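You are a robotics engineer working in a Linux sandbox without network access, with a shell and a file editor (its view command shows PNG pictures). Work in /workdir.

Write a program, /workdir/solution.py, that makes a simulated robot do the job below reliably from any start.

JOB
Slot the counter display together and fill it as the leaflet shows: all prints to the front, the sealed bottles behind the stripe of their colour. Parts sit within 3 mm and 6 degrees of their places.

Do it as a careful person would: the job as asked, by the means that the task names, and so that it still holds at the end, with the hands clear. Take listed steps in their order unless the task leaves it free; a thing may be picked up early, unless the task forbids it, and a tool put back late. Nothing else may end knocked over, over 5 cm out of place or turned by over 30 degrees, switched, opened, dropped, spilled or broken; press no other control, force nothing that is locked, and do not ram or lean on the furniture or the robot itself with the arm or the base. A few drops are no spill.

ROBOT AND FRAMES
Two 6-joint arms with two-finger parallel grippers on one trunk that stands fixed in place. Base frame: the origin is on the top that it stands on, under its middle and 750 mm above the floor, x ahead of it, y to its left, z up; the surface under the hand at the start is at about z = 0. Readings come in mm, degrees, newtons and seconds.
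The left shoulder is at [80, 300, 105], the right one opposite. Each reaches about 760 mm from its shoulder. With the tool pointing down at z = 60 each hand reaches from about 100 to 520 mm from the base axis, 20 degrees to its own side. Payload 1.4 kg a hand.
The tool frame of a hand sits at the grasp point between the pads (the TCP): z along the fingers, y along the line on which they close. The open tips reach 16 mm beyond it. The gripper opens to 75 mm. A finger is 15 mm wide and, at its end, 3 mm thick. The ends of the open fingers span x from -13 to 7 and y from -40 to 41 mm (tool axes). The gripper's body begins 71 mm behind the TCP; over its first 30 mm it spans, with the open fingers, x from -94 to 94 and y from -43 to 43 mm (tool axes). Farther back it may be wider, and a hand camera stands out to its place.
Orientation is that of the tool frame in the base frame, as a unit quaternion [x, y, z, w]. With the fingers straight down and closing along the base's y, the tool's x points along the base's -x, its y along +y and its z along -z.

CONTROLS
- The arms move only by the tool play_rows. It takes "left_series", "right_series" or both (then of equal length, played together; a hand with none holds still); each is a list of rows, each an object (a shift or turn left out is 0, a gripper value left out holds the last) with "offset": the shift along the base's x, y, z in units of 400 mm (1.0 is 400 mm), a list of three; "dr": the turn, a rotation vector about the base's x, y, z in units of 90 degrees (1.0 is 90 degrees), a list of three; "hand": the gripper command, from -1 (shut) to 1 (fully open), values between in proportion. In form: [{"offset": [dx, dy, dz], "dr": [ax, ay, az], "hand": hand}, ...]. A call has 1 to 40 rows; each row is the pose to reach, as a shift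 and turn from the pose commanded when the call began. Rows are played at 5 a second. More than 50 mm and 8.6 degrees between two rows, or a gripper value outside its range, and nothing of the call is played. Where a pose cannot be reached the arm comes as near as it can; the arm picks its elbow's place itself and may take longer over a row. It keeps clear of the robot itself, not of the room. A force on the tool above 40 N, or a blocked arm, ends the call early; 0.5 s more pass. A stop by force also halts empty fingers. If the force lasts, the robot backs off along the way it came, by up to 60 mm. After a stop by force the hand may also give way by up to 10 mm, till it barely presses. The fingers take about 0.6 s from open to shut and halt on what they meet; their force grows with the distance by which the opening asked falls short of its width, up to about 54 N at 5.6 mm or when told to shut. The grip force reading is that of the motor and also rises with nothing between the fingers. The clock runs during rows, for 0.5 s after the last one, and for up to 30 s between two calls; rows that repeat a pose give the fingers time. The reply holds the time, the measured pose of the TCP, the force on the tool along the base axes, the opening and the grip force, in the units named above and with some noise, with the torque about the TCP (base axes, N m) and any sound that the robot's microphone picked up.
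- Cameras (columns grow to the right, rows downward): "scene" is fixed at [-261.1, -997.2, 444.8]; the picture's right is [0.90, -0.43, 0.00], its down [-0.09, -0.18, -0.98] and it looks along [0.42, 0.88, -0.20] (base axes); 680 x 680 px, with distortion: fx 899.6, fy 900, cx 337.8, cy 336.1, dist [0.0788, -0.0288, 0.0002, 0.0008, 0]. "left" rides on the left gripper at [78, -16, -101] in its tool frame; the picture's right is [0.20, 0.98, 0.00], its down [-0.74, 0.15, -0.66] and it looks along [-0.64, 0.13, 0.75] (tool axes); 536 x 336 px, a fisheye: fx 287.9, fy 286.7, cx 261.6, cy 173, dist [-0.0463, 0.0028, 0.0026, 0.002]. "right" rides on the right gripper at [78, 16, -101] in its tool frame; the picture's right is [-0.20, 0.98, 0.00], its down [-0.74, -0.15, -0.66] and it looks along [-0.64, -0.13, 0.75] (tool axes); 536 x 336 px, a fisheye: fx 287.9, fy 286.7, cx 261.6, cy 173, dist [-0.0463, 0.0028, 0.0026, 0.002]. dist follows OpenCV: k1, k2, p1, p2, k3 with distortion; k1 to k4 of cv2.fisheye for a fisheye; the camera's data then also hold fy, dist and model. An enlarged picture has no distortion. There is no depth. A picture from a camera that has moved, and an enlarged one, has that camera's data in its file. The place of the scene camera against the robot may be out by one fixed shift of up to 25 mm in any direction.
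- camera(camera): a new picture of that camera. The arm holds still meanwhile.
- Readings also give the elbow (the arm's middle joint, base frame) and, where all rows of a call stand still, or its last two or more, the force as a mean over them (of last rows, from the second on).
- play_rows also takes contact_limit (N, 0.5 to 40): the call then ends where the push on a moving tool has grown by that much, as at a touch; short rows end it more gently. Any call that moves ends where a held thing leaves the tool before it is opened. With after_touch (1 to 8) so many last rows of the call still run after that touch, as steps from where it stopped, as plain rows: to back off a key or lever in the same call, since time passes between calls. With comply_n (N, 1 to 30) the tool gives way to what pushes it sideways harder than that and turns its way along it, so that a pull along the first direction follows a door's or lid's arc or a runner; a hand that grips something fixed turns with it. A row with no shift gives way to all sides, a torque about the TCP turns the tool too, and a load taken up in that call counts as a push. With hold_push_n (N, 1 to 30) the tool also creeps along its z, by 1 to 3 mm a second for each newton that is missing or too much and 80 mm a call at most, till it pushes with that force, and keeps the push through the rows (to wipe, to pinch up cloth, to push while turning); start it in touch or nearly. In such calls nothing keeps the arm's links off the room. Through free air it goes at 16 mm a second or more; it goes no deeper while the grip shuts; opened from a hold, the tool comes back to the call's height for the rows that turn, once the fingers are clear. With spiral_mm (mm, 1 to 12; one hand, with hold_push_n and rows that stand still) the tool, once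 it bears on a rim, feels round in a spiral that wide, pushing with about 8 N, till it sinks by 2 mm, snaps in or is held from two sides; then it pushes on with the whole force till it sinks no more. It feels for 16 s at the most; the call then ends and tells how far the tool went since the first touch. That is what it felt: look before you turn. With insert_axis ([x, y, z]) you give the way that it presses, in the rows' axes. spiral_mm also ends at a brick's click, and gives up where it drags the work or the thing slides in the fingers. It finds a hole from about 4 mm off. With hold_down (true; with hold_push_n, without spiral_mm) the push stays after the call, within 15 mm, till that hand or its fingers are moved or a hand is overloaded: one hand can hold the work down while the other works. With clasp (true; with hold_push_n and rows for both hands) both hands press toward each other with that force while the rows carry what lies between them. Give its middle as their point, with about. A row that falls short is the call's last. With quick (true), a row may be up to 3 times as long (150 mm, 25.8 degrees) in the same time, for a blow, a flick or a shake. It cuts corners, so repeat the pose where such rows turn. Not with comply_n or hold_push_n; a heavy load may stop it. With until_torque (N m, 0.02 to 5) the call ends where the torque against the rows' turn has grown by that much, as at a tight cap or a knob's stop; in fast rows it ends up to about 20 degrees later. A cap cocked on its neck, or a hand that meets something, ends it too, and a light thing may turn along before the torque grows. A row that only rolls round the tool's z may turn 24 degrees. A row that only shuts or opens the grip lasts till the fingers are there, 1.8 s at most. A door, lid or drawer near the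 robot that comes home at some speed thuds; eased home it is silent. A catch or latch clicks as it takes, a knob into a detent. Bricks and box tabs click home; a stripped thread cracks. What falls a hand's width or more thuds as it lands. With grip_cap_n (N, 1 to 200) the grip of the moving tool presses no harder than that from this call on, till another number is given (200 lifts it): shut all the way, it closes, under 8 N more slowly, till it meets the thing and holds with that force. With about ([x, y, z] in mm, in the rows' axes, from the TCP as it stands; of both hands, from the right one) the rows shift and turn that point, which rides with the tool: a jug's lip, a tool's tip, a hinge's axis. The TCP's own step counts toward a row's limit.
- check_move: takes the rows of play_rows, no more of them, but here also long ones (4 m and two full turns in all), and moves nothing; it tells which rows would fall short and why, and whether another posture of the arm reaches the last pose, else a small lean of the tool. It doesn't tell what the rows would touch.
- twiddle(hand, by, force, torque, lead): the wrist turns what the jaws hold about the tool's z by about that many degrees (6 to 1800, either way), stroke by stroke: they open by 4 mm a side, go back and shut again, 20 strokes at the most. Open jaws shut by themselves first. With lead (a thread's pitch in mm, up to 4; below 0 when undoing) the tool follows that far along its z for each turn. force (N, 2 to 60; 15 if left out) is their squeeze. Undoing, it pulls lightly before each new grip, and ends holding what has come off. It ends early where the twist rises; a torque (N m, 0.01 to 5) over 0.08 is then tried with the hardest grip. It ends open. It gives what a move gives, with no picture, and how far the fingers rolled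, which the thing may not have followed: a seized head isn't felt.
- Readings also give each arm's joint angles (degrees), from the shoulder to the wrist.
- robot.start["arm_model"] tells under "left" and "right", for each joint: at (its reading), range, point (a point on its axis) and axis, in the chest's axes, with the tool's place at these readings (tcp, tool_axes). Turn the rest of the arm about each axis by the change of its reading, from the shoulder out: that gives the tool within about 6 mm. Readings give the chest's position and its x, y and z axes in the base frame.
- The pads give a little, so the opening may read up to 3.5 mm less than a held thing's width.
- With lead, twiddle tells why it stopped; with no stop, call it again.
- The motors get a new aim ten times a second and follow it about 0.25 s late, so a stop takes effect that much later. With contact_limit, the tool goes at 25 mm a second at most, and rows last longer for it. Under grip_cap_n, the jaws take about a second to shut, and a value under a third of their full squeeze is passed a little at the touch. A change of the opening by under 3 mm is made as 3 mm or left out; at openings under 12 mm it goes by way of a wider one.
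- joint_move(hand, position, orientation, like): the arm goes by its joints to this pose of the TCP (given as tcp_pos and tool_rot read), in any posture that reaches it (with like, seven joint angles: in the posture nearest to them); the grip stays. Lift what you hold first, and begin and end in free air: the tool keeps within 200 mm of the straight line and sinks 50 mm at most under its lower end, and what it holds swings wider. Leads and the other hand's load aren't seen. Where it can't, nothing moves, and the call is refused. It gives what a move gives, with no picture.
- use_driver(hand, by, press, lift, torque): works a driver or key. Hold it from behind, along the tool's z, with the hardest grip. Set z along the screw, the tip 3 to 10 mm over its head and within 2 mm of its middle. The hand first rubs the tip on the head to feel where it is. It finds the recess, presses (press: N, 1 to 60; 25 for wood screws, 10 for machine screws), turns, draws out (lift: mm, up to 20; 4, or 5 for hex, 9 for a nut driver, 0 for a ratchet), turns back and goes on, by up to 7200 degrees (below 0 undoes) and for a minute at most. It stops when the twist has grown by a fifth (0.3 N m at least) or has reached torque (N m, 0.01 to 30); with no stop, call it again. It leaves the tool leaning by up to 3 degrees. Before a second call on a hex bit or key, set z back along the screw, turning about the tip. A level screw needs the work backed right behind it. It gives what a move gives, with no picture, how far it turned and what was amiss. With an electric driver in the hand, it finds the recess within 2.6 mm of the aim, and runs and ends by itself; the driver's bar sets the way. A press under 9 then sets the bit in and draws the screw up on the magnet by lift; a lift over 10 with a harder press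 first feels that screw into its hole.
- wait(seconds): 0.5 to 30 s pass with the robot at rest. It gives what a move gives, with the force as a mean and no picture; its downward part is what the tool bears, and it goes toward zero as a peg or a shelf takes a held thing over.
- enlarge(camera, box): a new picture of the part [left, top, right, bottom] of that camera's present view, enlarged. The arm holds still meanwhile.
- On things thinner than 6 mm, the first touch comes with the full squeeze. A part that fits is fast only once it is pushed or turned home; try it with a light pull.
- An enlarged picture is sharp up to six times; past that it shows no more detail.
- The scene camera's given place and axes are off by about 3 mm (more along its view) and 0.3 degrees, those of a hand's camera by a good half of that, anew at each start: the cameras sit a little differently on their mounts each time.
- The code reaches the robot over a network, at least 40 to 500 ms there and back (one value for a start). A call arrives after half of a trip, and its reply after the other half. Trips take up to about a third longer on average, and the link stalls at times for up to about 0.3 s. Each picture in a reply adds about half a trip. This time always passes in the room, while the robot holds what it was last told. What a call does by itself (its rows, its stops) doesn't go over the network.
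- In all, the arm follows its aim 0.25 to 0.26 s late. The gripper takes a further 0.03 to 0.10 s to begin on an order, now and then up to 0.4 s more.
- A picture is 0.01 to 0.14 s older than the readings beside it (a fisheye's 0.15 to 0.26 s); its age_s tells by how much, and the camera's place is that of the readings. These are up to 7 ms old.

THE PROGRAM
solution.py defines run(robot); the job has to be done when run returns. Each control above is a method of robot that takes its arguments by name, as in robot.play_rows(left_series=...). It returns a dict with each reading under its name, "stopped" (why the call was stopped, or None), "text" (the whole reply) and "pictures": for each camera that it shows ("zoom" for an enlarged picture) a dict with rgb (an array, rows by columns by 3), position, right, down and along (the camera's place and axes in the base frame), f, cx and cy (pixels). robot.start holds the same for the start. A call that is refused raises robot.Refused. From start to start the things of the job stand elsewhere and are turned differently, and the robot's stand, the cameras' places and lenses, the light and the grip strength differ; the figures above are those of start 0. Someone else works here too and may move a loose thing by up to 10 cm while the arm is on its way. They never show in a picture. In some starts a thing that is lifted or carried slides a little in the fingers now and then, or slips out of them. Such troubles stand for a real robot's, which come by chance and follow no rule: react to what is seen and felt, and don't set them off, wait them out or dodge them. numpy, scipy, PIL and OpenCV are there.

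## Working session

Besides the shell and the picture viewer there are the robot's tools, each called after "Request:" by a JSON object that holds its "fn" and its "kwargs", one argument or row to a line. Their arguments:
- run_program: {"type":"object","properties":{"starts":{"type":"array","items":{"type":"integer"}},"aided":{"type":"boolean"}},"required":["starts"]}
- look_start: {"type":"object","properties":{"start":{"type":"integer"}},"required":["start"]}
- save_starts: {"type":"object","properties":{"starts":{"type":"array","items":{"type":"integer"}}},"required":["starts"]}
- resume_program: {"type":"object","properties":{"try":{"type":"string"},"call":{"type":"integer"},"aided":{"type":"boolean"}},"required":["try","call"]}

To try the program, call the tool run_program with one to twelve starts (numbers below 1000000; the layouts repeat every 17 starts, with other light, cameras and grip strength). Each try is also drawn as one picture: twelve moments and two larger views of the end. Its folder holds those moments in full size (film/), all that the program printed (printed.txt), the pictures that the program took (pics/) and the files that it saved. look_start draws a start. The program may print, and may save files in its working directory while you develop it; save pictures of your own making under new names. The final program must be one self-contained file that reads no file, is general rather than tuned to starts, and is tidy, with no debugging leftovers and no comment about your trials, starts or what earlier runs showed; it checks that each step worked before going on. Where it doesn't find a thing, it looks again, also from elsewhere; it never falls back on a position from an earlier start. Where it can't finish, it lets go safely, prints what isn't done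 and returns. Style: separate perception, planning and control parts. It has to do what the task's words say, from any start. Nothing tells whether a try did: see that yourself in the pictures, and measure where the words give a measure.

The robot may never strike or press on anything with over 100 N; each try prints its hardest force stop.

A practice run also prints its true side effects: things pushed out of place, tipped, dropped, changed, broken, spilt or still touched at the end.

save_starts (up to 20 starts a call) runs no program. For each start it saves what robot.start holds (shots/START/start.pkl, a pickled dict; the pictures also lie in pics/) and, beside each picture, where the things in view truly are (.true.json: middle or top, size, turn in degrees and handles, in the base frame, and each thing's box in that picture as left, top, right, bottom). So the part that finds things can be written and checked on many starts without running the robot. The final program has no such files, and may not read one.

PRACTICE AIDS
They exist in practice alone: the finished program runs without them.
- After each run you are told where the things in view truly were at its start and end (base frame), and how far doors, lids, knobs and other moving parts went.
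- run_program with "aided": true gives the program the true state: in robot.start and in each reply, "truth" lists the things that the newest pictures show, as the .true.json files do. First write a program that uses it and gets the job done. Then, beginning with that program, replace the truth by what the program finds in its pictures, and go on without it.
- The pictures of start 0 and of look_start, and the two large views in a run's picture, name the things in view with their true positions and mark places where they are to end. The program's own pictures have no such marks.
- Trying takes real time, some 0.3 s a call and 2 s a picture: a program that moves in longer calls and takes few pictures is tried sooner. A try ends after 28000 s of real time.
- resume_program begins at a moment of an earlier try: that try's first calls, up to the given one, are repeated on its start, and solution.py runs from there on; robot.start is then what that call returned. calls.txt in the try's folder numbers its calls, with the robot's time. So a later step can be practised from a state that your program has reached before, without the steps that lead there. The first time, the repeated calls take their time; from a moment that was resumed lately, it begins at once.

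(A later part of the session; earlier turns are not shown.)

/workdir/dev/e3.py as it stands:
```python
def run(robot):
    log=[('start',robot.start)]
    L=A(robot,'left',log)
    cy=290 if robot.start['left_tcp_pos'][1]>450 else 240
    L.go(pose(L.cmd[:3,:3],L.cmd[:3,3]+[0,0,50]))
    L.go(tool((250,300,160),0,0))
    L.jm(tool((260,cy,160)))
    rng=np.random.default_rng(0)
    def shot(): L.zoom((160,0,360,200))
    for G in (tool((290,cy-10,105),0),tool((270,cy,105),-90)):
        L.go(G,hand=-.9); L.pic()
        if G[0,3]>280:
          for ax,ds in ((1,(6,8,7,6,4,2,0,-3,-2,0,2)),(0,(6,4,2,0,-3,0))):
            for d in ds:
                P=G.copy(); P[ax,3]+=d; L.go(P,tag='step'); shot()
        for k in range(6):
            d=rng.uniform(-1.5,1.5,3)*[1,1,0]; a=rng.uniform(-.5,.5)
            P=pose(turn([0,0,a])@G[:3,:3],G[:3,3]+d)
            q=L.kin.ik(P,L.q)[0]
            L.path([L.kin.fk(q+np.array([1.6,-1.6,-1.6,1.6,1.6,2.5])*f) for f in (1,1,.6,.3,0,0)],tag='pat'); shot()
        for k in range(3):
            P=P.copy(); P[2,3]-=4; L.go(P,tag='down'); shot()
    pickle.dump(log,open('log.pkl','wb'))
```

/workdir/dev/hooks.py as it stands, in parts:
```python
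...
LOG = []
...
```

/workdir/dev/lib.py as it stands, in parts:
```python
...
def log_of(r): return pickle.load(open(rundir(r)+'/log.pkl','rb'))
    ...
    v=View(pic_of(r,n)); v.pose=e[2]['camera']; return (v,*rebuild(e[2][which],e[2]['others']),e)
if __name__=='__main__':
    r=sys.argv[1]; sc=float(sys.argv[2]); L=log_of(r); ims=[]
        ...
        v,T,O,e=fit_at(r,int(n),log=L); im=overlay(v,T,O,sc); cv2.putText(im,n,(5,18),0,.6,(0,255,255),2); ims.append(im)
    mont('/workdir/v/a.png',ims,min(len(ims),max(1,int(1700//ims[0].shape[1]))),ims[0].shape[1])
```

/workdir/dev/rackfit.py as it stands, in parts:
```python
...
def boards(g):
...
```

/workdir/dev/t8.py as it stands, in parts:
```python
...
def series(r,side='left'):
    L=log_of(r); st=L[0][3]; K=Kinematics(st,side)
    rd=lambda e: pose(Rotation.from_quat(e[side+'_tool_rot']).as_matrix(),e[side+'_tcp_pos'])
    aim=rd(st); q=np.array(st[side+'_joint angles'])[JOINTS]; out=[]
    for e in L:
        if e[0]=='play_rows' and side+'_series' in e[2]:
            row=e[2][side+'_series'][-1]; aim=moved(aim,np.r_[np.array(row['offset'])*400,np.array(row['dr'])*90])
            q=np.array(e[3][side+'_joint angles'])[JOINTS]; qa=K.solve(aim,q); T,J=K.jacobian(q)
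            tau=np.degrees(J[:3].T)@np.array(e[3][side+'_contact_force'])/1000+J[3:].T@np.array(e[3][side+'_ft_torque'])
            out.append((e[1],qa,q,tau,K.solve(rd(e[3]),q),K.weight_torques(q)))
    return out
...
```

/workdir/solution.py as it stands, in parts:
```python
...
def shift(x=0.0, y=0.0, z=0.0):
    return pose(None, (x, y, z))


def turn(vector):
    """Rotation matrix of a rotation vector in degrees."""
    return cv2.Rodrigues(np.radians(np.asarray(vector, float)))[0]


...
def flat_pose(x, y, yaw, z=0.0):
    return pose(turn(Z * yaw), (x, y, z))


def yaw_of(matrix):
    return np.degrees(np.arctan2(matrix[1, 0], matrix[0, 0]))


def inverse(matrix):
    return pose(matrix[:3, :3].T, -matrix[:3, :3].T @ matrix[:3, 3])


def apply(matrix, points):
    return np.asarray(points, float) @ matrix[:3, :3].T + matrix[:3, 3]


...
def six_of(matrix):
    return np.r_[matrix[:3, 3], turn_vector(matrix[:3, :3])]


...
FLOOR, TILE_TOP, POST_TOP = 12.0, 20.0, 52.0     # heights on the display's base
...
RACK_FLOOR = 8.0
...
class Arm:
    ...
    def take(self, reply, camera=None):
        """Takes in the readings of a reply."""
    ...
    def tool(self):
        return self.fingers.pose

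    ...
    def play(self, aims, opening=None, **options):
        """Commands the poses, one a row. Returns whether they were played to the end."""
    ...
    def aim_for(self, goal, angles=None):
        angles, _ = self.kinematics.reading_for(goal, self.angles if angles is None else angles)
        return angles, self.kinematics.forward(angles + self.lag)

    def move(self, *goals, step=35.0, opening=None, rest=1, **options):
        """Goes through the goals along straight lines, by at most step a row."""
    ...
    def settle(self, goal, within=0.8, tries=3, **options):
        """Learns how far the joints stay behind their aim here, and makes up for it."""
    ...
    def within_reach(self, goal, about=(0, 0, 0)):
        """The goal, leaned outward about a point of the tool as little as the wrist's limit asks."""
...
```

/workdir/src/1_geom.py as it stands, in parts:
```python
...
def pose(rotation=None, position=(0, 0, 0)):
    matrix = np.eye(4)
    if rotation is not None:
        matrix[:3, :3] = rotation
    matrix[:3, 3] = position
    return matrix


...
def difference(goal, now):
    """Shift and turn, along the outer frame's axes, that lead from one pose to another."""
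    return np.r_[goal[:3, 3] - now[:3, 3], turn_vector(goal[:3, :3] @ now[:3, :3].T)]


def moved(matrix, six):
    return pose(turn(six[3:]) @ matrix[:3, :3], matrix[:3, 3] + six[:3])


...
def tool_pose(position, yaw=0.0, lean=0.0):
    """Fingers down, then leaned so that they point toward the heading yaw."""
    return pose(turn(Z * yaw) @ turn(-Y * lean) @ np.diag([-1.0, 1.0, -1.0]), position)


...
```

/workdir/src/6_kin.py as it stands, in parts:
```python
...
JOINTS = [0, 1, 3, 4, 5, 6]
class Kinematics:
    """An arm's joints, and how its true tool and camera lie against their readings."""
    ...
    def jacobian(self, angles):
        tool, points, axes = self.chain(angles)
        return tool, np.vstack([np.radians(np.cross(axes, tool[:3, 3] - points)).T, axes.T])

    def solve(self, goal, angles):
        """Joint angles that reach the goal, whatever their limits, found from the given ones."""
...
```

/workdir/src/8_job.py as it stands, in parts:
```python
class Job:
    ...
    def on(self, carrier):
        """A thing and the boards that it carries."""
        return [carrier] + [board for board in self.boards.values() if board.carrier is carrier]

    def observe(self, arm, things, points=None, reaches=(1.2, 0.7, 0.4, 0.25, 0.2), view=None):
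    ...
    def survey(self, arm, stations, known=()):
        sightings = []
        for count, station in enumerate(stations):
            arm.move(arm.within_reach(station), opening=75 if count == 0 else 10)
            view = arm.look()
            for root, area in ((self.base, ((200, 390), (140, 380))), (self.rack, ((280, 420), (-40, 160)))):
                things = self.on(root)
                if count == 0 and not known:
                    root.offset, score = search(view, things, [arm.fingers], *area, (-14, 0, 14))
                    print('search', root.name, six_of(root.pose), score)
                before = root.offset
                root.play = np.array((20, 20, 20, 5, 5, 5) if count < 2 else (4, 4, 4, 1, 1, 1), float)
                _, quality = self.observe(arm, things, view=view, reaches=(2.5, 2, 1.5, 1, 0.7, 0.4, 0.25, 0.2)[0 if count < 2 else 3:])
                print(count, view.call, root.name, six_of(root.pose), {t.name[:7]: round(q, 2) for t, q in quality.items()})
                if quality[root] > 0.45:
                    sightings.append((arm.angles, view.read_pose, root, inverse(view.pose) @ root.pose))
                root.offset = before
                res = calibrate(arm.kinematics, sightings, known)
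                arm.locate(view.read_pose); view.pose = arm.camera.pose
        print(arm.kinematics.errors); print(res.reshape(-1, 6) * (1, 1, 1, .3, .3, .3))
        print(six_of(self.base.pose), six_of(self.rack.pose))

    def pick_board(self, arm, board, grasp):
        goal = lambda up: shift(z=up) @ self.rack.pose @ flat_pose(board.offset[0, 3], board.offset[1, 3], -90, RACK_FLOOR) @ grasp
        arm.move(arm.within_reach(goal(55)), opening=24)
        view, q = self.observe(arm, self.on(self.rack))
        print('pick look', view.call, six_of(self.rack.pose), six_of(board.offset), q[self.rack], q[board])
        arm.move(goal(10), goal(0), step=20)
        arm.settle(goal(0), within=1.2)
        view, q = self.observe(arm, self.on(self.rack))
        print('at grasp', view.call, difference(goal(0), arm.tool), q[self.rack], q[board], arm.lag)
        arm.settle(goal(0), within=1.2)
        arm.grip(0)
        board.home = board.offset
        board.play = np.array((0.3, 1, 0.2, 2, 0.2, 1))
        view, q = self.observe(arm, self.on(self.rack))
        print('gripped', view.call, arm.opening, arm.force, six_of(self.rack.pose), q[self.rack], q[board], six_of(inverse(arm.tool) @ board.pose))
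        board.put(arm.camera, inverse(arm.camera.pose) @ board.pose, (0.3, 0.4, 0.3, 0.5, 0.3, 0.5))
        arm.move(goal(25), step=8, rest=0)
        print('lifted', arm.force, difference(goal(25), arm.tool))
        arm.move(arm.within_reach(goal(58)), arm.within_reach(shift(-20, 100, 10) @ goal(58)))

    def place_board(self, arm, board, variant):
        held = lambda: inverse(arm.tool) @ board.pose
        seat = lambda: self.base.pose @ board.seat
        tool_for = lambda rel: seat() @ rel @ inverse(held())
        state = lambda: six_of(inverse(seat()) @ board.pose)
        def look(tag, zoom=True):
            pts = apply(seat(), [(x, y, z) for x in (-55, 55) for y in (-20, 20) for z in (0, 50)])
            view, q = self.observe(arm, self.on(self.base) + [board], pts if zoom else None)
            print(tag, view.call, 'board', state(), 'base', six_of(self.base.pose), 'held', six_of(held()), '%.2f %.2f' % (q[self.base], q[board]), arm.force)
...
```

Request:
{"fn": "run_program", "kwargs": {
  "starts": [1,3]
}}

```text
start 1: the program ran to its end; ended at 198 s after 143 calls; force stops 0; side effects: none; picture: runs/010_start1/film.png
truly, at the start (base frame, mm): price ticket middle [234.0, 40.0, 24.0], turned -90.0 degrees; short divider middle [266.0, 40.0, 33.0], turned -90.0 degrees; short divider middle [300.0, 40.0, 33.0], turned -90.0 degrees; long divider middle [335.0, 40.0, 33.0], turned -90.0 degrees; striped front board middle [369.0, 40.0, 34.0], turned -90.0 degrees; sloped side board middle [403.0, 40.0, 51.0], turned -90.0 degrees; sloped side board middle [437.0, 40.0, 51.0], turned -90.0 degrees; tall sign board middle [474.0, 40.0, 101.0], turned -90.0 degrees; sealed lemon spray middle [413.0, 478.0, 64.0],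 turned -5.0 degrees; sealed mint spray middle [282.0, 489.0, 64.0], turned 45.0 degrees; sealed rose spray middle [396.0, 405.0, 64.0], turned 89.0 degrees; sealed lemon spray middle [322.0, 411.0, 64.0], turned -25.0 degrees; sealed mint spray middle [411.0, 326.0, 60.0], turned 114.0 degrees; sealed rose spray middle [348.0, 483.0, 64.0], turned -115.0 degrees; dust cap middle [395.0, -248.0, 112.0], turned 40.0 degrees; black spray button middle [395.0, -248.0, 113.0], slid to -0.0 (shut 0.0, open 6.0)
truly, at the end (base frame, mm): price ticket middle [234.0, 40.0, 24.0], turned -90.0 degrees; short divider middle [266.0, 40.0, 33.0], turned -90.0 degrees; short divider middle [300.0, 40.0, 33.0], turned -90.0 degrees; long divider middle [335.0, 40.0, 33.0], turned -90.0 degrees; striped front board middle [369.0, 40.0, 34.0], turned -90.0 degrees; sloped side board middle [403.0, 40.0, 51.0], turned -90.0 degrees; sloped side board middle [437.0, 40.0, 51.0], turned -90.0 degrees; tall sign board middle [474.0, 40.0, 101.0], turned -90.0 degrees; sealed lemon spray middle [413.0, 478.0, 64.0], turned -5.0 degrees; sealed mint spray middle [282.0, 489.0, 64.0], turned 45.0 degrees; sealed rose spray middle [396.0, 405.0, 64.0], turned 89.0 degrees; sealed lemon spray middle [322.0, 411.0, 64.0], turned -25.0 degrees; sealed mint spray middle [411.0, 326.0, 60.0], turned 114.0 degrees; sealed rose spray middle [348.0, 483.0, 64.0], turned -115.0 degrees; dust cap middle [395.0, -248.0, 112.0], turned 40.0 degrees; black spray button middle [395.0, -248.0, 113.0], slid to -0.0 (shut 0.0, open 6.0)
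truly, parts that move: black spray button slides from 0 (shut) to 6 (open) mm: -0 at the start, -0 to -0 on the way, -0 at the end
wait 0.5 [-0.32  0.42  0.74 -0.45  0.2  -0.33] [294.2 287.6 124.3]
wait 2 [-0.32  0.42  0.74 -0.45  0.2  -0.33] [294.1 287.8 124.2]
wait 8 [-0.22  0.32  0.54 -0.45  0.2  -0.33] [293.5 288.1 123.6]
dither 1 [ 0.19  0.35 -0.46 -0.02  0.24 -0.04] [ 2.27 -0.44  0.46  0.22 -0.15 -0.24]
dither 1 [-0.17  0.29 -0.29 -0.11 -0.04 -0.08] [ 1.5   0.61  0.23 -0.02 -0.16  0.05]
dither 1 [ 0.04  0.32 -0.54  0.09  0.19  0.13] [ 1.67  0.14  0.86  0.18 -0.15 -0.01]
dither 1 [-0.04  0.28 -0.51  0.05  0.08 -0.26] [ 2.35  0.42  0.93  0.08 -0.17 -0.17]
dither 2 [-0.08  0.33 -0.81  0.24  0.23  0.12] [ 2.54  0.84  1.8   0.22 -0.26  0.13]
dither 2 [-0.    0.08 -0.19 -0.26  0.06  0.15] [ 1.59 -0.29  0.15  0.05 -0.21  0.22]
dither 2 [-0.17  0.26 -0.62  0.14  0.2  -0.14] [ 2.05  1.15  1.2   0.18 -0.29 -0.01]
dither 2 [-0.29  0.18 -0.59  0.27 -0.08 -0.28] [ 1.27  1.43  1.53 -0.09 -0.19  0.11]

start 3: the program ran to its end; ended at 158 s after 143 calls; force stops 0; side effects: none; picture: runs/010_start3/film.png
truly, at the start (base frame, mm): price ticket middle [234.0, 40.0, 24.0], turned -90.0 degrees; short divider middle [266.0, 40.0, 33.0], turned -90.0 degrees; short divider middle [300.0, 40.0, 33.0], turned -90.0 degrees; long divider middle [335.0, 40.0, 33.0], turned -90.0 degrees; striped front board middle [369.0, 40.0, 34.0], turned -90.0 degrees; sloped side board middle [403.0, 40.0, 51.0], turned -90.0 degrees; sloped side board middle [437.0, 40.0, 51.0], turned -90.0 degrees; tall sign board middle [474.0, 40.0, 101.0], turned -90.0 degrees; sealed lemon spray middle [367.0, 481.0, 64.0], turned -2.0 degrees; sealed mint spray middle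 [235.0, 486.0, 64.0], turned 48.0 degrees; sealed rose spray middle [299.0, 418.0, 64.0], turned 98.0 degrees; sealed lemon spray middle [422.0, 325.0, 60.0], turned 22.0 degrees; sealed mint spray middle [365.0, 415.0, 64.0], turned -162.0 degrees; sealed rose spray middle [301.0, 484.0, 64.0], turned -112.0 degrees; dust cap middle [395.0, -248.0, 112.0], turned 40.0 degrees; black spray button middle [395.0, -248.0, 113.0], slid to -0.0 (shut 0.0, open 6.0)
truly, at the end (base frame, mm): price ticket middle [234.0, 40.0, 24.0], turned -90.0 degrees; short divider middle [266.0, 40.0, 33.0], turned -90.0 degrees; short divider middle [300.0, 40.0, 33.0], turned -90.0 degrees; long divider middle [335.0, 40.0, 33.0], turned -90.0 degrees; striped front board middle [369.0, 40.0, 34.0], turned -90.0 degrees; sloped side board middle [403.0, 40.0, 51.0], turned -90.0 degrees; sloped side board middle [437.0, 40.0, 51.0], turned -90.0 degrees; tall sign board middle [474.0, 40.0, 101.0], turned -90.0 degrees; sealed lemon spray middle [367.0, 481.0, 64.0], turned -2.0 degrees; sealed mint spray middle [235.0, 486.0, 64.0], turned 48.0 degrees; sealed rose spray middle [299.0, 418.0, 64.0], turned 98.0 degrees; sealed lemon spray middle [422.0, 325.0, 60.0], turned 22.0 degrees; sealed mint spray middle [365.0, 415.0, 64.0], turned -162.0 degrees; sealed rose spray middle [301.0, 484.0, 64.0], turned -112.0 degrees; dust cap middle [395.0, -248.0, 112.0], turned 40.0 degrees; black spray button middle [395.0, -248.0, 113.0], slid to -0.0 (shut 0.0, open 6.0)
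truly, parts that move: black spray button slides from 0 (shut) to 6 (open) mm: -0 at the start, -0 to -0 on the way, -0 at the end
wait 0.5 [-0.33  0.51  0.63 -0.43  0.2  -0.13] [293.8 288.  124.8]
wait 2 [-0.33  0.51  0.63 -0.43  0.2  -0.13] [293.7 288.1 124.7]
wait 8 [-0.23  0.51  0.53 -0.43  0.2  -0.13] [293.7 288.2 124.1]
dither 1 [-0.11  0.44 -0.57  0.1   0.14 -0.04] [ 2.27  0.76  0.76  0.11 -0.03  0.11]
dither 1 [ 0.03  0.38 -0.7   0.01  0.05 -0.18] [ 3.   -0.09  1.43 -0.02 -0.27 -0.06]
dither 1 [ 0.04  0.01 -0.25 -0.1   0.09  0.14] [ 1.27  0.34  0.86  0.06 -0.38  0.1 ]
dither 1 [-0.04  0.27 -0.62 -0.04 -0.02 -0.06] [ 2.65  0.32  0.83 -0.03 -0.29  0.06]
dither 2 [-0.08  0.12 -0.22  0.26  0.02 -0.17] [ 0.04  0.14  0.6  -0.01  0.2  -0.1 ]
dither 2 [-0.1   0.07 -0.2  -0.04  0.06 -0.24] [ 1.49  0.81  0.75 -0.07 -0.33 -0.13]
dither 2 [ 0.03  0.25 -0.13 -0.25  0.1   0.16] [ 2.15  0.05 -0.4   0.06 -0.18  0.22]
dither 2 [ 0.    0.27 -0.7   0.28  0.11 -0.07] [ 1.97  0.23  2.03  0.14 -0.19 -0.12]
```

```bash
cd /workdir/dev; cat > t9.py <<'E'
from lib import *
import matplotlib; matplotlib.use('Agg'); import matplotlib.pyplot as plt
fig,ax=plt.subplots(2,6,figsize=(17,6))
for n,r in enumerate(('010_start1','010_start3')):
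    L=log_of(r); K=Kinematics(L[0][3],'left'); G=tool_pose((293,290,120))
    P=[e for e in L if e[0]=='play_rows'][2:]
    q0=K.solve(G,np.array(P[0][3]['left_joint angles'])[JOINTS])
    stairs=np.r_[np.arange(1,13),np.arange(10,4,-3),np.arange(2,-13,-1),np.arange(-10,-4,3),np.arange(-2,9)]*.1; m=len(stairs)+1
    for k,pair in enumerate(((0,2),(1,4),(3,5))):
        E=P[k*m:k*m+m-1]; Q=[]
        for e in E:
            e=e[3]; q=np.array(e['left_joint angles'])[JOINTS]; T,J=K.jacobian(q)
            rd=pose(Rotation.from_quat(e['left_tool_rot']).as_matrix(),e['left_tcp_pos']); W=1/np.array([.15]*3+[.04]*3)
            A=np.vstack([J*W[:,None],np.eye(6)/.035]); Q.append(q+np.linalg.lstsq(A,np.r_[difference(rd,T)*W,np.zeros(6)],rcond=None)[0]-q0)
        Q=np.array(Q)
        for j in pair: ax[n,j].plot(stairs,Q[:,j],'.-'); ax[n,j].set_title(f'j{j+1}'); ax[n,j].grid(); ax[n,j].set_ylim(-1.2,1.2)
plt.tight_layout(); plt.savefig('/workdir/v/a.png',dpi=85)
E
OMP_NUM_THREADS=1 python3 t9.py
```

```text
Traceback (most recent call last):
  File "/workdir/dev/t9.py", line 2, in <module>
    import matplotlib; matplotlib.use('Agg'); import matplotlib.pyplot as plt
    ^^^^^^^^^^^^^^^^^
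ModuleNotFoundError: No module named 'matplotlib'
```

View /workdir/v/a.png

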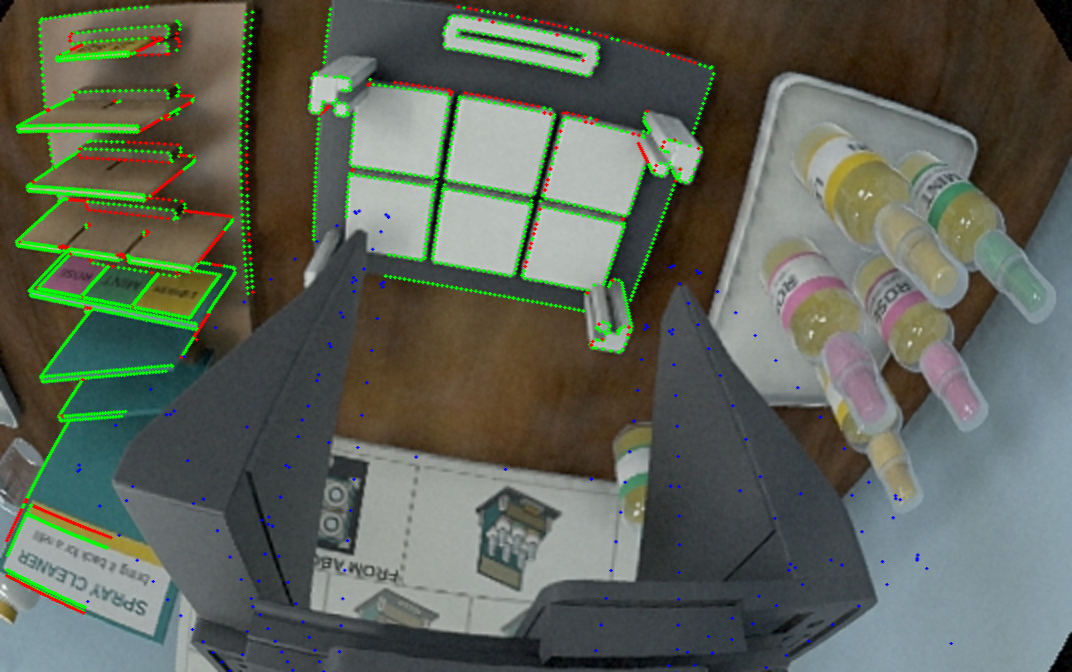

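```bash
cd /workdir/dev; cat >> lib.py <<'E'
E
python3 - <<'E'
s=open('/workdir/dev/lib.py').read()
s=s.replace("if __name__=='__main__':","""def plot(curves,xl,yl,title='',size=260,grid=.5):
    im=np.full((size,size,3),255,np.uint8); f=lambda x,y:np.c_[(np.array(x)-xl[0])/(xl[1]-xl[0])*size,(yl[1]-np.array(y))/(yl[1]-yl[0])*size].round().astype(np.int32)
    for g in np.arange(-100,100)*grid:
        for p in (f([g,g],yl),f(xl,[g,g])): cv2.polylines(im,[p],False,(150,)*3 if g==0 else (225,)*3)
    for (x,y),c in zip(curves,[(200,0,0),(0,0,200),(0,140,0),(0,140,200),(160,0,160),(0,0,0)]*9):
        p=f(x,y); cv2.polylines(im,[p],False,c,1,cv2.LINE_AA)
        for a in p: cv2.circle(im,tuple(a),2,c,-1)
    cv2.putText(im,title,(5,15),0,.5,(0,0,0)); cv2.rectangle(im,(0,0),(size-1,size-1),(0,0,0)); return im
if __name__=='__main__':""")
open('/workdir/dev/lib.py','w').write(s)
s=open('/workdir/dev/t9.py').read()
s=s.replace("import matplotlib; matplotlib.use('Agg'); import matplotlib.pyplot as plt\nfig,ax=plt.subplots(2,6,figsize=(17,6))","C=[[] for _ in range(6)]")
s=s[:s.index("        for j in pair")]+"        for j in pair: C[j].append((stairs,Q[:,j]))\nmont('/workdir/v/a.png',[plot(C[j],(-1.3,1.3),(-1.3,1.3),f'j{j+1}',360) for j in range(6)],3)\n"
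open('/workdir/dev/t9.py','w').write(s)
E
OMP_NUM_THREADS=1 python3 t9.py
```

```text
(no output)
```

View /workdir/v/a.png

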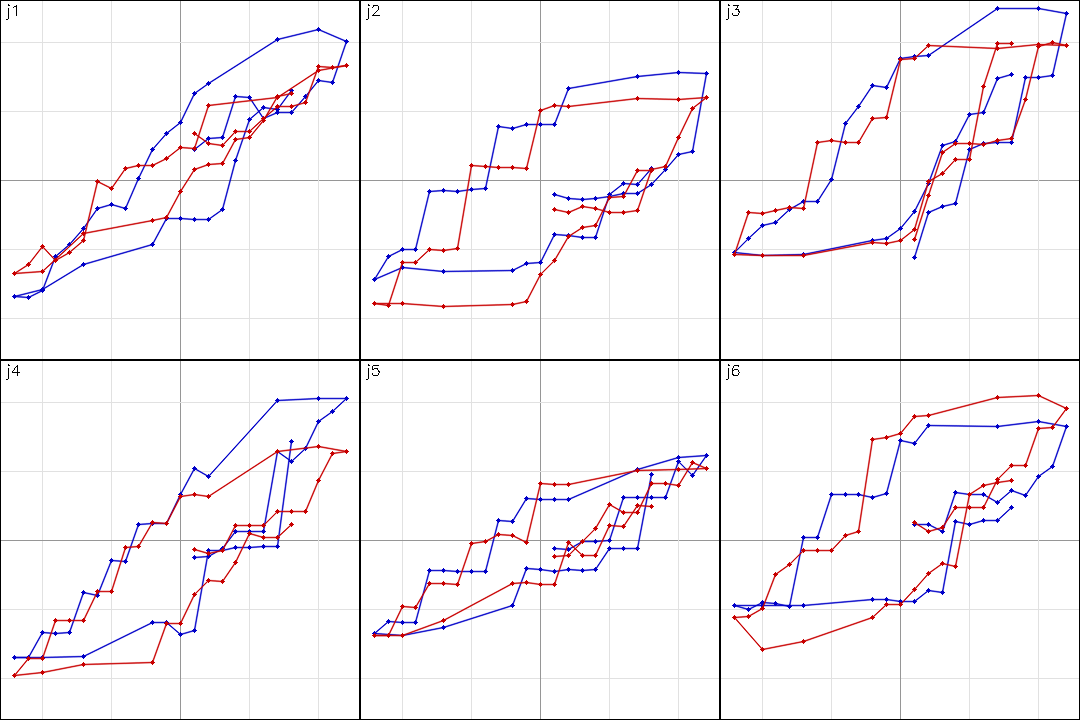

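```bash
cd /workdir/dev; cat > t10.py <<'E'
from t8 import *
for r in ('010_start1','010_start3'):
    L=log_of(r); K=Kinematics(L[0][3],'left'); aim=tool_pose((293,290,120)); lag=[];F=[];tau=[]
    for e in [e for e in L if e[0]=='play_rows'][2:]:
        row=e[2]['left_series'][-1]; aim=moved(aim,np.r_[np.array(row['offset'])*400,np.array(row['dr'])*90])
        q=np.array(e[3]['left_joint angles'])[JOINTS]; lag.append(K.solve(aim,q)-q); F.append(np.r_[e[3]['left_contact_force'],e[3]['left_ft_torque']])
        J=K.jacobian(q)[1]; tau.append(np.degrees(J[:3].T)@F[-1][:3]/1000+J[3:].T@F[-1][3:])
    lag=np.array(lag);F=np.array(F);tau=np.array(tau); A=np.c_[lag,np.ones(len(lag))]
    c=np.linalg.lstsq(A,F,rcond=None)[0]; print(c.T, (A@c-F).std(0)); c=np.linalg.lstsq(A,tau,rcond=None)[0]; print(np.degrees(c.T[:,:6]).round(0),(A@c-tau).std(0))
print(J)
E
OMP_NUM_THREADS=1 python3 t10.py
```

```text
[[ 2.32 -0.7   2.92  5.38 -2.09 -2.77  0.88]
 [ 0.47  1.38  0.93  0.71 -2.15 -0.19  0.04]
 [ 1.12  0.8   2.9   3.07 -0.39 -2.08  0.32]
 [ 0.05 -0.06 -0.02 -0.04 -0.02  0.03  0.01]
 [ 0.01  0.02  0.01  0.    0.   -0.07 -0.  ]
 [ 0.03 -0.04 -0.02 -0.03  0.06 -0.07  0.  ]] [1.64 0.61 0.98 0.03 0.03 0.03]
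[[  -9.  -16.  -13.  -11.   27.    8.]
 [ -11.   -9.  -33.  -32.    3.   19.]
 [ -45.    3.  -75. -112.   33.   60.]
 [ -28.   14.  -32.  -65.   26.   28.]
 [   8.   10.    8.    6.  -22.   -1.]
 [   0.   -6.   -3.   -3.    9.   -4.]] [0.13 0.18 0.57 0.35 0.1  0.05]
[[ 2.03  0.08  2.4   5.23 -4.37 -2.16  0.45]
 [-0.06 -0.55  1.05  0.5   0.67 -0.14  0.32]
 [ 0.94  1.35  2.68  3.5  -1.3  -2.25  0.09]
 [ 0.03  0.02 -0.01 -0.02 -0.12  0.   -0.  ]
 [-0.02  0.08  0.02  0.02 -0.08 -0.07 -0.01]
 [ 0.09  0.04 -0.04 -0.09 -0.04 -0.02  0.  ]] [1.48 0.63 0.87 0.02 0.03 0.03]
[[  -6.    5.  -13.   -5.   -4.    5.]
 [ -11.  -12.  -29.  -37.    8.   21.]
 [ -41.  -13.  -64. -115.   74.   53.]
 [ -27.    7.  -24.  -62.   52.   20.]
 [   2.   -4.   10.    5.   -2.   -2.]
 [   5.    4.   -5.   -7.   -4.   -1.]] [0.14 0.16 0.51 0.32 0.1  0.04]
[[-0.19  0.22 -4.38 -4.19  0.11  0.  ]
 [-3.99 -0.01  0.17  0.16  2.9  -0.77]
 [-0.   -3.65 -3.61  0.79 -0.04  0.  ]
 [ 0.    0.04  0.04  0.04  1.    0.01]
 [ 0.    1.    1.    1.   -0.04  0.  ]
 [-1.    0.   -0.   -0.   -0.01  1.  ]]
```

```bash
cd /workdir; python3 - <<'E'
s=open('src/8_job.py').read()
s=s.replace("""        goal = lambda up: shift(z=up) @ self.rack.pose @ flat_pose(board.offset[0, 3], board.offset[1, 3], -90, RACK_FLOOR) @ grasp
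""","""        spot = flat_pose(board.offset[0, 3], board.offset[1, 3], -90, RACK_FLOOR)
        goal = lambda up: shift(z=up) @ flat_pose(*self.rack.pose[:2, 3], yaw_of(self.rack.pose), self.rack.pose[2, 3]) @ spot @ grasp
""")
s=s.replace("{t.name[:7]: round(q, 2) for t, q in quality.items()}","np.array(list(quality.values()))")
s=s[:s.index("    def place_board")]
open('src/8_job.py','w').write(s)
E
cat > dev/e6.py <<'E'
def run(robot):
    job = Job(robot); self=job
    arm = left = job.left
    left.move(left.within_reach(pose(left.tool[:3, :3], (*left.tool[:2, 3], 170))))
    job.survey(left, [tool_pose((290, 200, 170)), tool_pose((300, 300, 130), 0), tool_pose((300, 190, 150), -80), tool_pose((330, 230, 170), 0, 25), tool_pose((330, 130, 150), -90, 15)])
    board = job.boards["left side board"]
    job.pick_board(left, board, tool_pose((0, 0, 58)))
    held = lambda: inverse(arm.tool) @ board.pose
    seat = lambda: self.base.pose @ board.seat
    top = POST_TOP - FLOOR
    tool_for = lambda rel: seat() @ rel @ inverse(held())
    def state():
        T=inverse(seat())@board.pose
        return np.r_[apply(T,(-42,0,0))+(42,0,-top),apply(T,(42,0,0))-(42,0,top),six_of(T)[3]]
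    def look(tag, zoom=True):
        pts = apply(seat(), [(x, y, z) for x in (-55, 55) for y in (-20, 20) for z in (0, 50)])
        view, q = self.observe(arm, self.on(self.base) + [board], pts if zoom else None)
        print('%-8s'%tag, view.call, state().round(1), 'base', six_of(self.base.pose)[[0,1,5]].round(1), 'held', six_of(held())[[0,2,4]].round(1), '%.2f %.2f' % (q[self.base], q[board]), arm.force)
    def want(z,x=0,y=0,pitch=0,roll=0):
        return tool_for(shift(x-42,y,top+z)@pose(turn(X*roll)@turn(-Y*pitch))@shift(42))
    arm.move(arm.within_reach(want(50)), want(12))
    look('high', False); look('high')
    def hover(*a,**k):
        arm.lag*=0; arm.move(want(8,*a,**k),want(3,*a,**k),step=5); look('h0')
        arm.settle(want(3,*a,**k),within=.5,tries=2); look('hover')
    for y in (0.8,-0.8,1.2,-1.2,1.6):
        hover(2,y,3)
        arm.move(want(-12,2,y,3),step=2); look('down')
    for x,y in ((1,1.5),(-1.5,-1),(0,2)):
        hover(x,y,0)
        arm.move(want(-3,x,y),step=2)
        arm.play([arm.aim]*2,hold_push_n=6,spiral_mm=4); print(LOG[-1][3]['text'][:400]); look('spiral')
        G=want(15); r=robot.joint_move(hand='left',position=list(arm.read[:3,3]+(0,0,45)),orientation=list(Rotation.from_matrix(arm.read[:3,:3]).as_quat())) if 0 else None
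        arm.aim=shift(z=-6)@arm.read; arm.move(want(25),step=6)
        G=arm.aim_for(want(20))[1]; arm.take(robot.joint_move(hand='left',position=list(G[:3,3]),orientation=list(Rotation.from_matrix(G[:3,:3]).as_quat()))); arm.aim=G
E
cat src/*.py dev/e6.py dev/hooks.py > solution.py
```

```text
(no output)
```

Request:
{"fn": "run_program", "kwargs": {
  "starts": [0,2]
}}

```text
start 0: the program ran to its end; ended at 181 s after 92 calls; force stops 0; side effects: display side is still touched; picture: runs/011_start0/film.png
truly, at the start (base frame, mm): short divider middle [266.0, 40.0, 33.0], turned -90.0 degrees; short divider middle [300.0, 40.0, 33.0], turned -90.0 degrees; long divider middle [335.0, 40.0, 33.0], turned -90.0 degrees; striped front board middle [369.0, 40.0, 34.0], turned -90.0 degrees; sloped side board middle [403.0, 40.0, 51.0], turned -90.0 degrees; sloped side board middle [437.0, 40.0, 51.0], turned -90.0 degrees; tall sign board middle [474.0, 40.0, 101.0], turned -90.0 degrees; sealed lemon spray middle [402.0, 499.0, 64.0], turned 8.0 degrees; sealed mint spray middle [271.0, 480.0, 64.0], turned 58.0 degrees; sealed rose spray middle [346.0, 425.0, 64.0], turned 108.0 degrees; sealed lemon spray middle [281.0, 415.0, 64.0], turned 158.0 degrees; sealed mint spray middle [411.0, 434.0, 64.0], turned -152.0 degrees; sealed rose spray middle [337.0, 490.0, 64.0], turned -102.0 degrees; dust cap middle [395.0, -248.0, 112.0], turned 40.0 degrees; black spray button middle [395.0, -248.0, 113.0], slid to -0.0 (shut 0.0, open 6.0); sprayer middle [395.0, -248.0, 56.0], turned 40.0 degrees
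truly, at the end (base frame, mm): price ticket middle [234.0, 40.0, 24.0], turned -90.0 degrees; short divider middle [266.0, 40.0, 33.0], turned -90.0 degrees; short divider middle [300.0, 40.0, 33.0], turned -90.0 degrees; long divider middle [336.0, 40.0, 33.0], turned -90.0 degrees; striped front board middle [370.0, 40.0, 34.0], turned -90.0 degrees; sloped side board middle [292.0, 307.0, 107.0], turned 1.0 degrees; sloped side board middle [438.0, 40.0, 51.0], turned -90.0 degrees; tall sign board middle [475.0, 40.0, 101.0], turned -90.0 degrees; sealed lemon spray middle [402.0, 499.0, 64.0], turned 8.0 degrees; sealed mint spray middle [271.0, 480.0, 64.0], turned 58.0 degrees; sealed rose spray middle [346.0, 425.0, 64.0], turned 108.0 degrees; sealed lemon spray middle [281.0, 415.0, 64.0], turned 158.0 degrees; sealed mint spray middle [411.0, 434.0, 64.0], turned -152.0 degrees; sealed rose spray middle [337.0, 490.0, 64.0], turned -102.0 degrees; dust cap middle [395.0, -248.0, 112.0], turned 40.0 degrees; black spray button middle [395.0, -248.0, 113.0], slid to -0.0 (shut 0.0, open 6.0)
truly, parts that move: black spray button slides from 0 (shut) to 6 (open) mm: -0 at the start, -0 to -0 on the way, -0 at the end
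 [ 0.2 -1.3 -2. ]
down     62 [  1.    0.5 -13.8   0.9   0.5  -9.   -0.6] base [308.1 242.2  -0.1] held [ -1.5  57.7 179.5] 0.89 0.67 [ 1.5 -1.8  1.8]
h0       64 [  0.1   0.4 -13.2   0.1   0.4 -12.   -0.7] base [307.6 241.2  -0.3] held [ -1.5  57.7 179.5] 0.90 0.67 [-0.1  0.3  1.6]
hover    67 [-0.   0.6 -5.5 -0.   0.6 -5.7  0.1] base [307.  241.6  -0.3] held [ -1.5  57.7 179.6] 0.93 0.69 [-4.2  0.2 -1. ]
time_s: 116.0
left_tcp_pos: [290.7, 307.8, 72.8]
left_tool_rot: [-0.015, 0.999, 0.017, -0.028]
left_contact_force: [3.6, -1.3, 9.7]
left_mean force: [2.14, -1.23, 8.16]
left_ft_torque: [0.0, 0.22, 0.13]
left_opening: 3.1
left_grasp_force: 53.6
left_joint angles: [-0.7, 5.0, 0.0, 112.1, 66.2, 91.9, 1.1]
left_elbow: [103.1, 300.9, 368.0]
right_tcp_pos: [305.2, -295.5, 124.4]
right_tool_rot: [0.0, 1.
spiral   70 [  0.7   0.4 -41.2   0.6  -0.  -38.8   0.9] base [308.1 241.8  -0.1] held [ -1.5  57.7 179.5] 0.84 0.59 [ 3.6 -1.3  9.7]
h0       74 [-2.1  1.9  2.6 -2.1  2.3  1.5  0.7] base [307.7 240.5  -0.3] held [ -1.6  57.7 179.6] 0.94 0.79 [3.8 0.5 2. ]
hover    77 [-1.7 -1.8  2.5 -1.7 -1.7  3.  -0.2] base [307.9 240.4  -0.4] held [ -1.6  57.7 179.5] 0.92 0.77 [2.5 1.2 0.8]
time_s: 148.3
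left_tcp_pos: [290.4, 305.1, 71.0]
left_tool_rot: [-0.014, 1.0, 0.026, -0.006]
left_contact_force: [7.9, 3.5, 10.5]
left_mean force: [2.74, 1.13, 8.05]
left_ft_torque: [-0.16, 0.23, 0.18]
left_opening: 3.1
left_grasp_force: 53.9
left_joint angles: [0.5, 2.6, 0.0, 114.5, 63.6, 93.0, 2.1]
left_elbow: [92.1, 300.1, 369.1]
right_tcp_pos: [305.2, -295.5, 124.4]
right_tool_rot: [0.0, 1.0, 
spiral   80 [  3.3   1.7 -43.6   3.    1.  -37.4   2.1] base [307.1 238.9  -0.4] held [ -1.5  57.7 179.5] 0.77 0.61 [ 7.9  3.5 10.5]
h0       84 [ 1.6 -1.9  6.   1.6 -2.   6.5 -0.5] base [308.4 241.5  -0.2] held [ -1.5  57.7 179.5] 0.94 0.57 [2.2 0.2 2.2]
hover    87 [-0.   2.3  2.5 -0.   2.2  2.4  0.1] base [308.2 242.   -0.1] held [ -1.5  57.7 179.5] 0.94 0.59 [ 1.3 -1.1  1.3]
time_s: 177.2
left_tcp_pos: [291.0, 307.3, 109.0]
left_tool_rot: [-0.017, 0.998, 0.025, -0.048]
left_contact_force: [4.7, 1.8, 11.2]
left_mean force: [1.4, -0.33, 9.31]
left_ft_torque: [0.06, 0.25, -0.09]
left_opening: 3.1
left_grasp_force: 54.1
left_joint angles: [-0.2, 5.7, 0.0, 103.4, 76.3, 92.8, 1.9]
left_elbow: [106.0, 299.9, 368.0]
right_tcp_pos: [305.2, -295.5, 124.4]
right_tool_rot: [0.0, 
spiral   90 [-2.4  3.7 -3.5 -2.4  3.3 -4.9  1.9] base [308.7 239.3  -0.3] held [ -1.5  57.7 179.5] 0.94 0.54 [ 4.7  1.8 11.2]

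start 2: the program ran to its end; ended at 182 s after 93 calls; force stops 0; side effects: display side is still touched; picture: runs/011_start2/film.png
truly, at the start (base frame, mm): price ticket middle [234.0, 90.0, 24.0], turned -90.0 degrees; short divider middle [266.0, 90.0, 33.0], turned -90.0 degrees; short divider middle [300.0, 90.0, 33.0], turned -90.0 degrees; long divider middle [335.0, 90.0, 33.0], turned -90.0 degrees; striped front board middle [369.0, 90.0, 34.0], turned -90.0 degrees; sloped side board middle [403.0, 90.0, 51.0], turned -90.0 degrees; sloped side board middle [437.0, 90.0, 51.0], turned -90.0 degrees; tall sign board middle [474.0, 90.0, 101.0], turned -90.0 degrees; sealed lemon spray middle [355.0, 531.0, 64.0], turned 8.0 degrees; sealed mint spray middle [225.0, 512.0, 64.0], turned 58.0 degrees; sealed rose spray middle [300.0, 457.0, 64.0], turned 108.0 degrees; sealed lemon spray middle [234.0, 447.0, 64.0], turned 158.0 degrees; sealed mint spray middle [459.0, 425.0, 60.0], turned 144.0 degrees; sealed rose spray middle [290.0, 522.0, 64.0], turned -102.0 degrees; dust cap middle [395.0, -198.0, 112.0], turned 40.0 degrees; black spray button middle [395.0, -198.0, 113.0], slid to -0.0 (shut 0.0, open 6.0)
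truly, at the end (base frame, mm): price ticket middle [232.0, 90.0, 24.0], turned -90.0 degrees; short divider middle [265.0, 90.0, 33.0], turned -90.0 degrees; short divider middle [299.0, 90.0, 33.0], turned -90.0 degrees; long divider middle [335.0, 90.0, 33.0], turned -90.0 degrees; striped front board middle [369.0, 90.0, 34.0], turned -90.0 degrees; sloped side board middle [296.0, 355.0, 108.0], turned 0.0 degrees; sloped side board middle [437.0, 90.0, 51.0], turned -90.0 degrees; tall sign board middle [474.0, 90.0, 101.0], turned -90.0 degrees; sealed lemon spray middle [355.0, 531.0, 64.0], turned 8.0 degrees; sealed mint spray middle [225.0, 512.0, 64.0], turned 58.0 degrees; sealed rose spray middle [300.0, 457.0, 64.0], turned 108.0 degrees; sealed lemon spray middle [234.0, 447.0, 64.0], turned 158.0 degrees; sealed mint spray middle [459.0, 425.0, 60.0], turned 144.0 degrees; sealed rose spray middle [290.0, 522.0, 64.0], turned -102.0 degrees; dust cap middle [395.0, -198.0, 112.0], turned 40.0 degrees; black spray button middle [395.0, -198.0, 113.0], slid to -0.0 (shut 0.0, open 6.0)
truly, parts that move: black spray button slides from 0 (shut) to 6 (open) mm: -0 at the start, -0 to -0 on the way, -0 at the end
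_pos: [292.7, 360.4, 67.8]
left_tool_rot: [0.004, 1.0, 0.005, -0.004]
left_contact_force: [-3.1, -1.1, 8.6]
left_mean force: [-0.31, -0.55, 7.96]
left_ft_torque: [-0.03, -0.04, 0.09]
left_opening: 3.0
left_grasp_force: 49.5
left_joint angles: [-11.8, 4.3, 0.0, 113.3, 62.8, 90.7, -12.3]
left_elbow: [99.0, 307.9, 368.0]
right_tcp_pos: [396.8, -295.6, 119.5]
right_tool_rot: [0.0
spiral   71 [ -0.5   0.6 -40.4  -0.5   0.7 -40.8  -0.1] base [291.5 292.5   0.2] held [ -0.3  55.1 179.3] 0.82 0.62 [-3.1 -1.1  8.6]
h0       75 [-2.2 -0.1  2.7 -2.2  0.1  1.8 -0.2] base [291.7 291.8   0. ] held [ -0.4  55.1 179.4] 0.93 0.70 [3.6 1.3 1.9]
hover    78 [-1.4 -1.4  3.4 -1.4 -1.4  3.3 -0.1] base [291.8 291.4  -0. ] held [ -0.4  55.  179.4] 0.92 0.68 [2.7 1.2 1.4]
  STOPPED 80 stopped in row 2 (left hand): it sank and bears again, or is held from two sides; the commanded pose is now the measured one time_s: 148.6
left_tcp_pos: [291.8, 358.4, 69.9]
left_tool_rot: [0.006, 1.0, 0.013, 0.01]
left_contact_force: [0.6, -0.8, 0.0]
left_mean force: [2.36, 1.44, 4.92]
left_ft_torque: [-0.01, 0.09, 0.0]
left_opening: 3.0
left_grasp_force: 50.2
left_joint angles: [-11.1, 2.3, 0.0, 114.7, 61.6, 91.2, -11.8
time_s: 148.6
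left_tcp_pos: [291.8, 358.4, 69.9]
left_tool_rot: [0.006, 1.0, 0.013, 0.01]
left_contact_force: [0.6, -0.8, 0.0]
left_mean force: [2.36, 1.44, 4.92]
left_ft_torque: [-0.01, 0.09, 0.0]
left_opening: 3.0
left_grasp_force: 50.2
left_joint angles: [-11.1, 2.3, 0.0, 114.7, 61.6, 91.2, -11.8]
left_elbow: [90.0, 306.1, 369.2]
right_tcp_pos: [396.8, -295.6, 119.5]
right_tool_rot: [0.001, 1.0
spiral   81 [  0.4   0.5 -40.4   0.4   0.3 -38.5   0.9] base [291.  291.6   0.1] held [ -0.3  55.1 179.3] 0.83 0.60 [ 0.6 -0.8  0. ]
h0       85 [-0.8  1.   7.2 -0.8  1.1  7.4  0.3] base [291.7 292.8   0.2] held [ -0.4  55.  179.4] 0.93 0.69 [ 0.  -1.1  2. ]
hover    88 [0.1 2.8 1.1 0.1 2.8 1.1 0. ] base [291.2 292.2   0.2] held [ -0.4  55.  179.4] 0.92 0.65 [-1.  -0.3  0.4]
time_s: 178.2
left_tcp_pos: [293.8, 359.4, 108.0]
left_tool_rot: [0.004, 1.0, 0.018, -0.003]
left_contact_force: [2.3, 1.3, 9.9]
left_mean force: [0.37, -0.01, 9.06]
left_ft_torque: [0.11, -0.08, 0.06]
left_opening: 3.0
left_grasp_force: 49.5
left_joint angles: [-10.8, 2.7, 0.0, 105.8, 71.4, 92.1, -11.2]
left_elbow: [91.9, 306.0, 368.9]
right_tcp_pos: [396.8, -295.6, 119.5]
right_tool_rot: [0.001,
spiral   91 [ 0.2  2.8 -0.3  0.2  3.1 -0.7  1.7] base [292.1 291.1   0.1] held [ -0.4  55.  179.4] 0.89 0.68 [2.3 1.3 9.9]
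```

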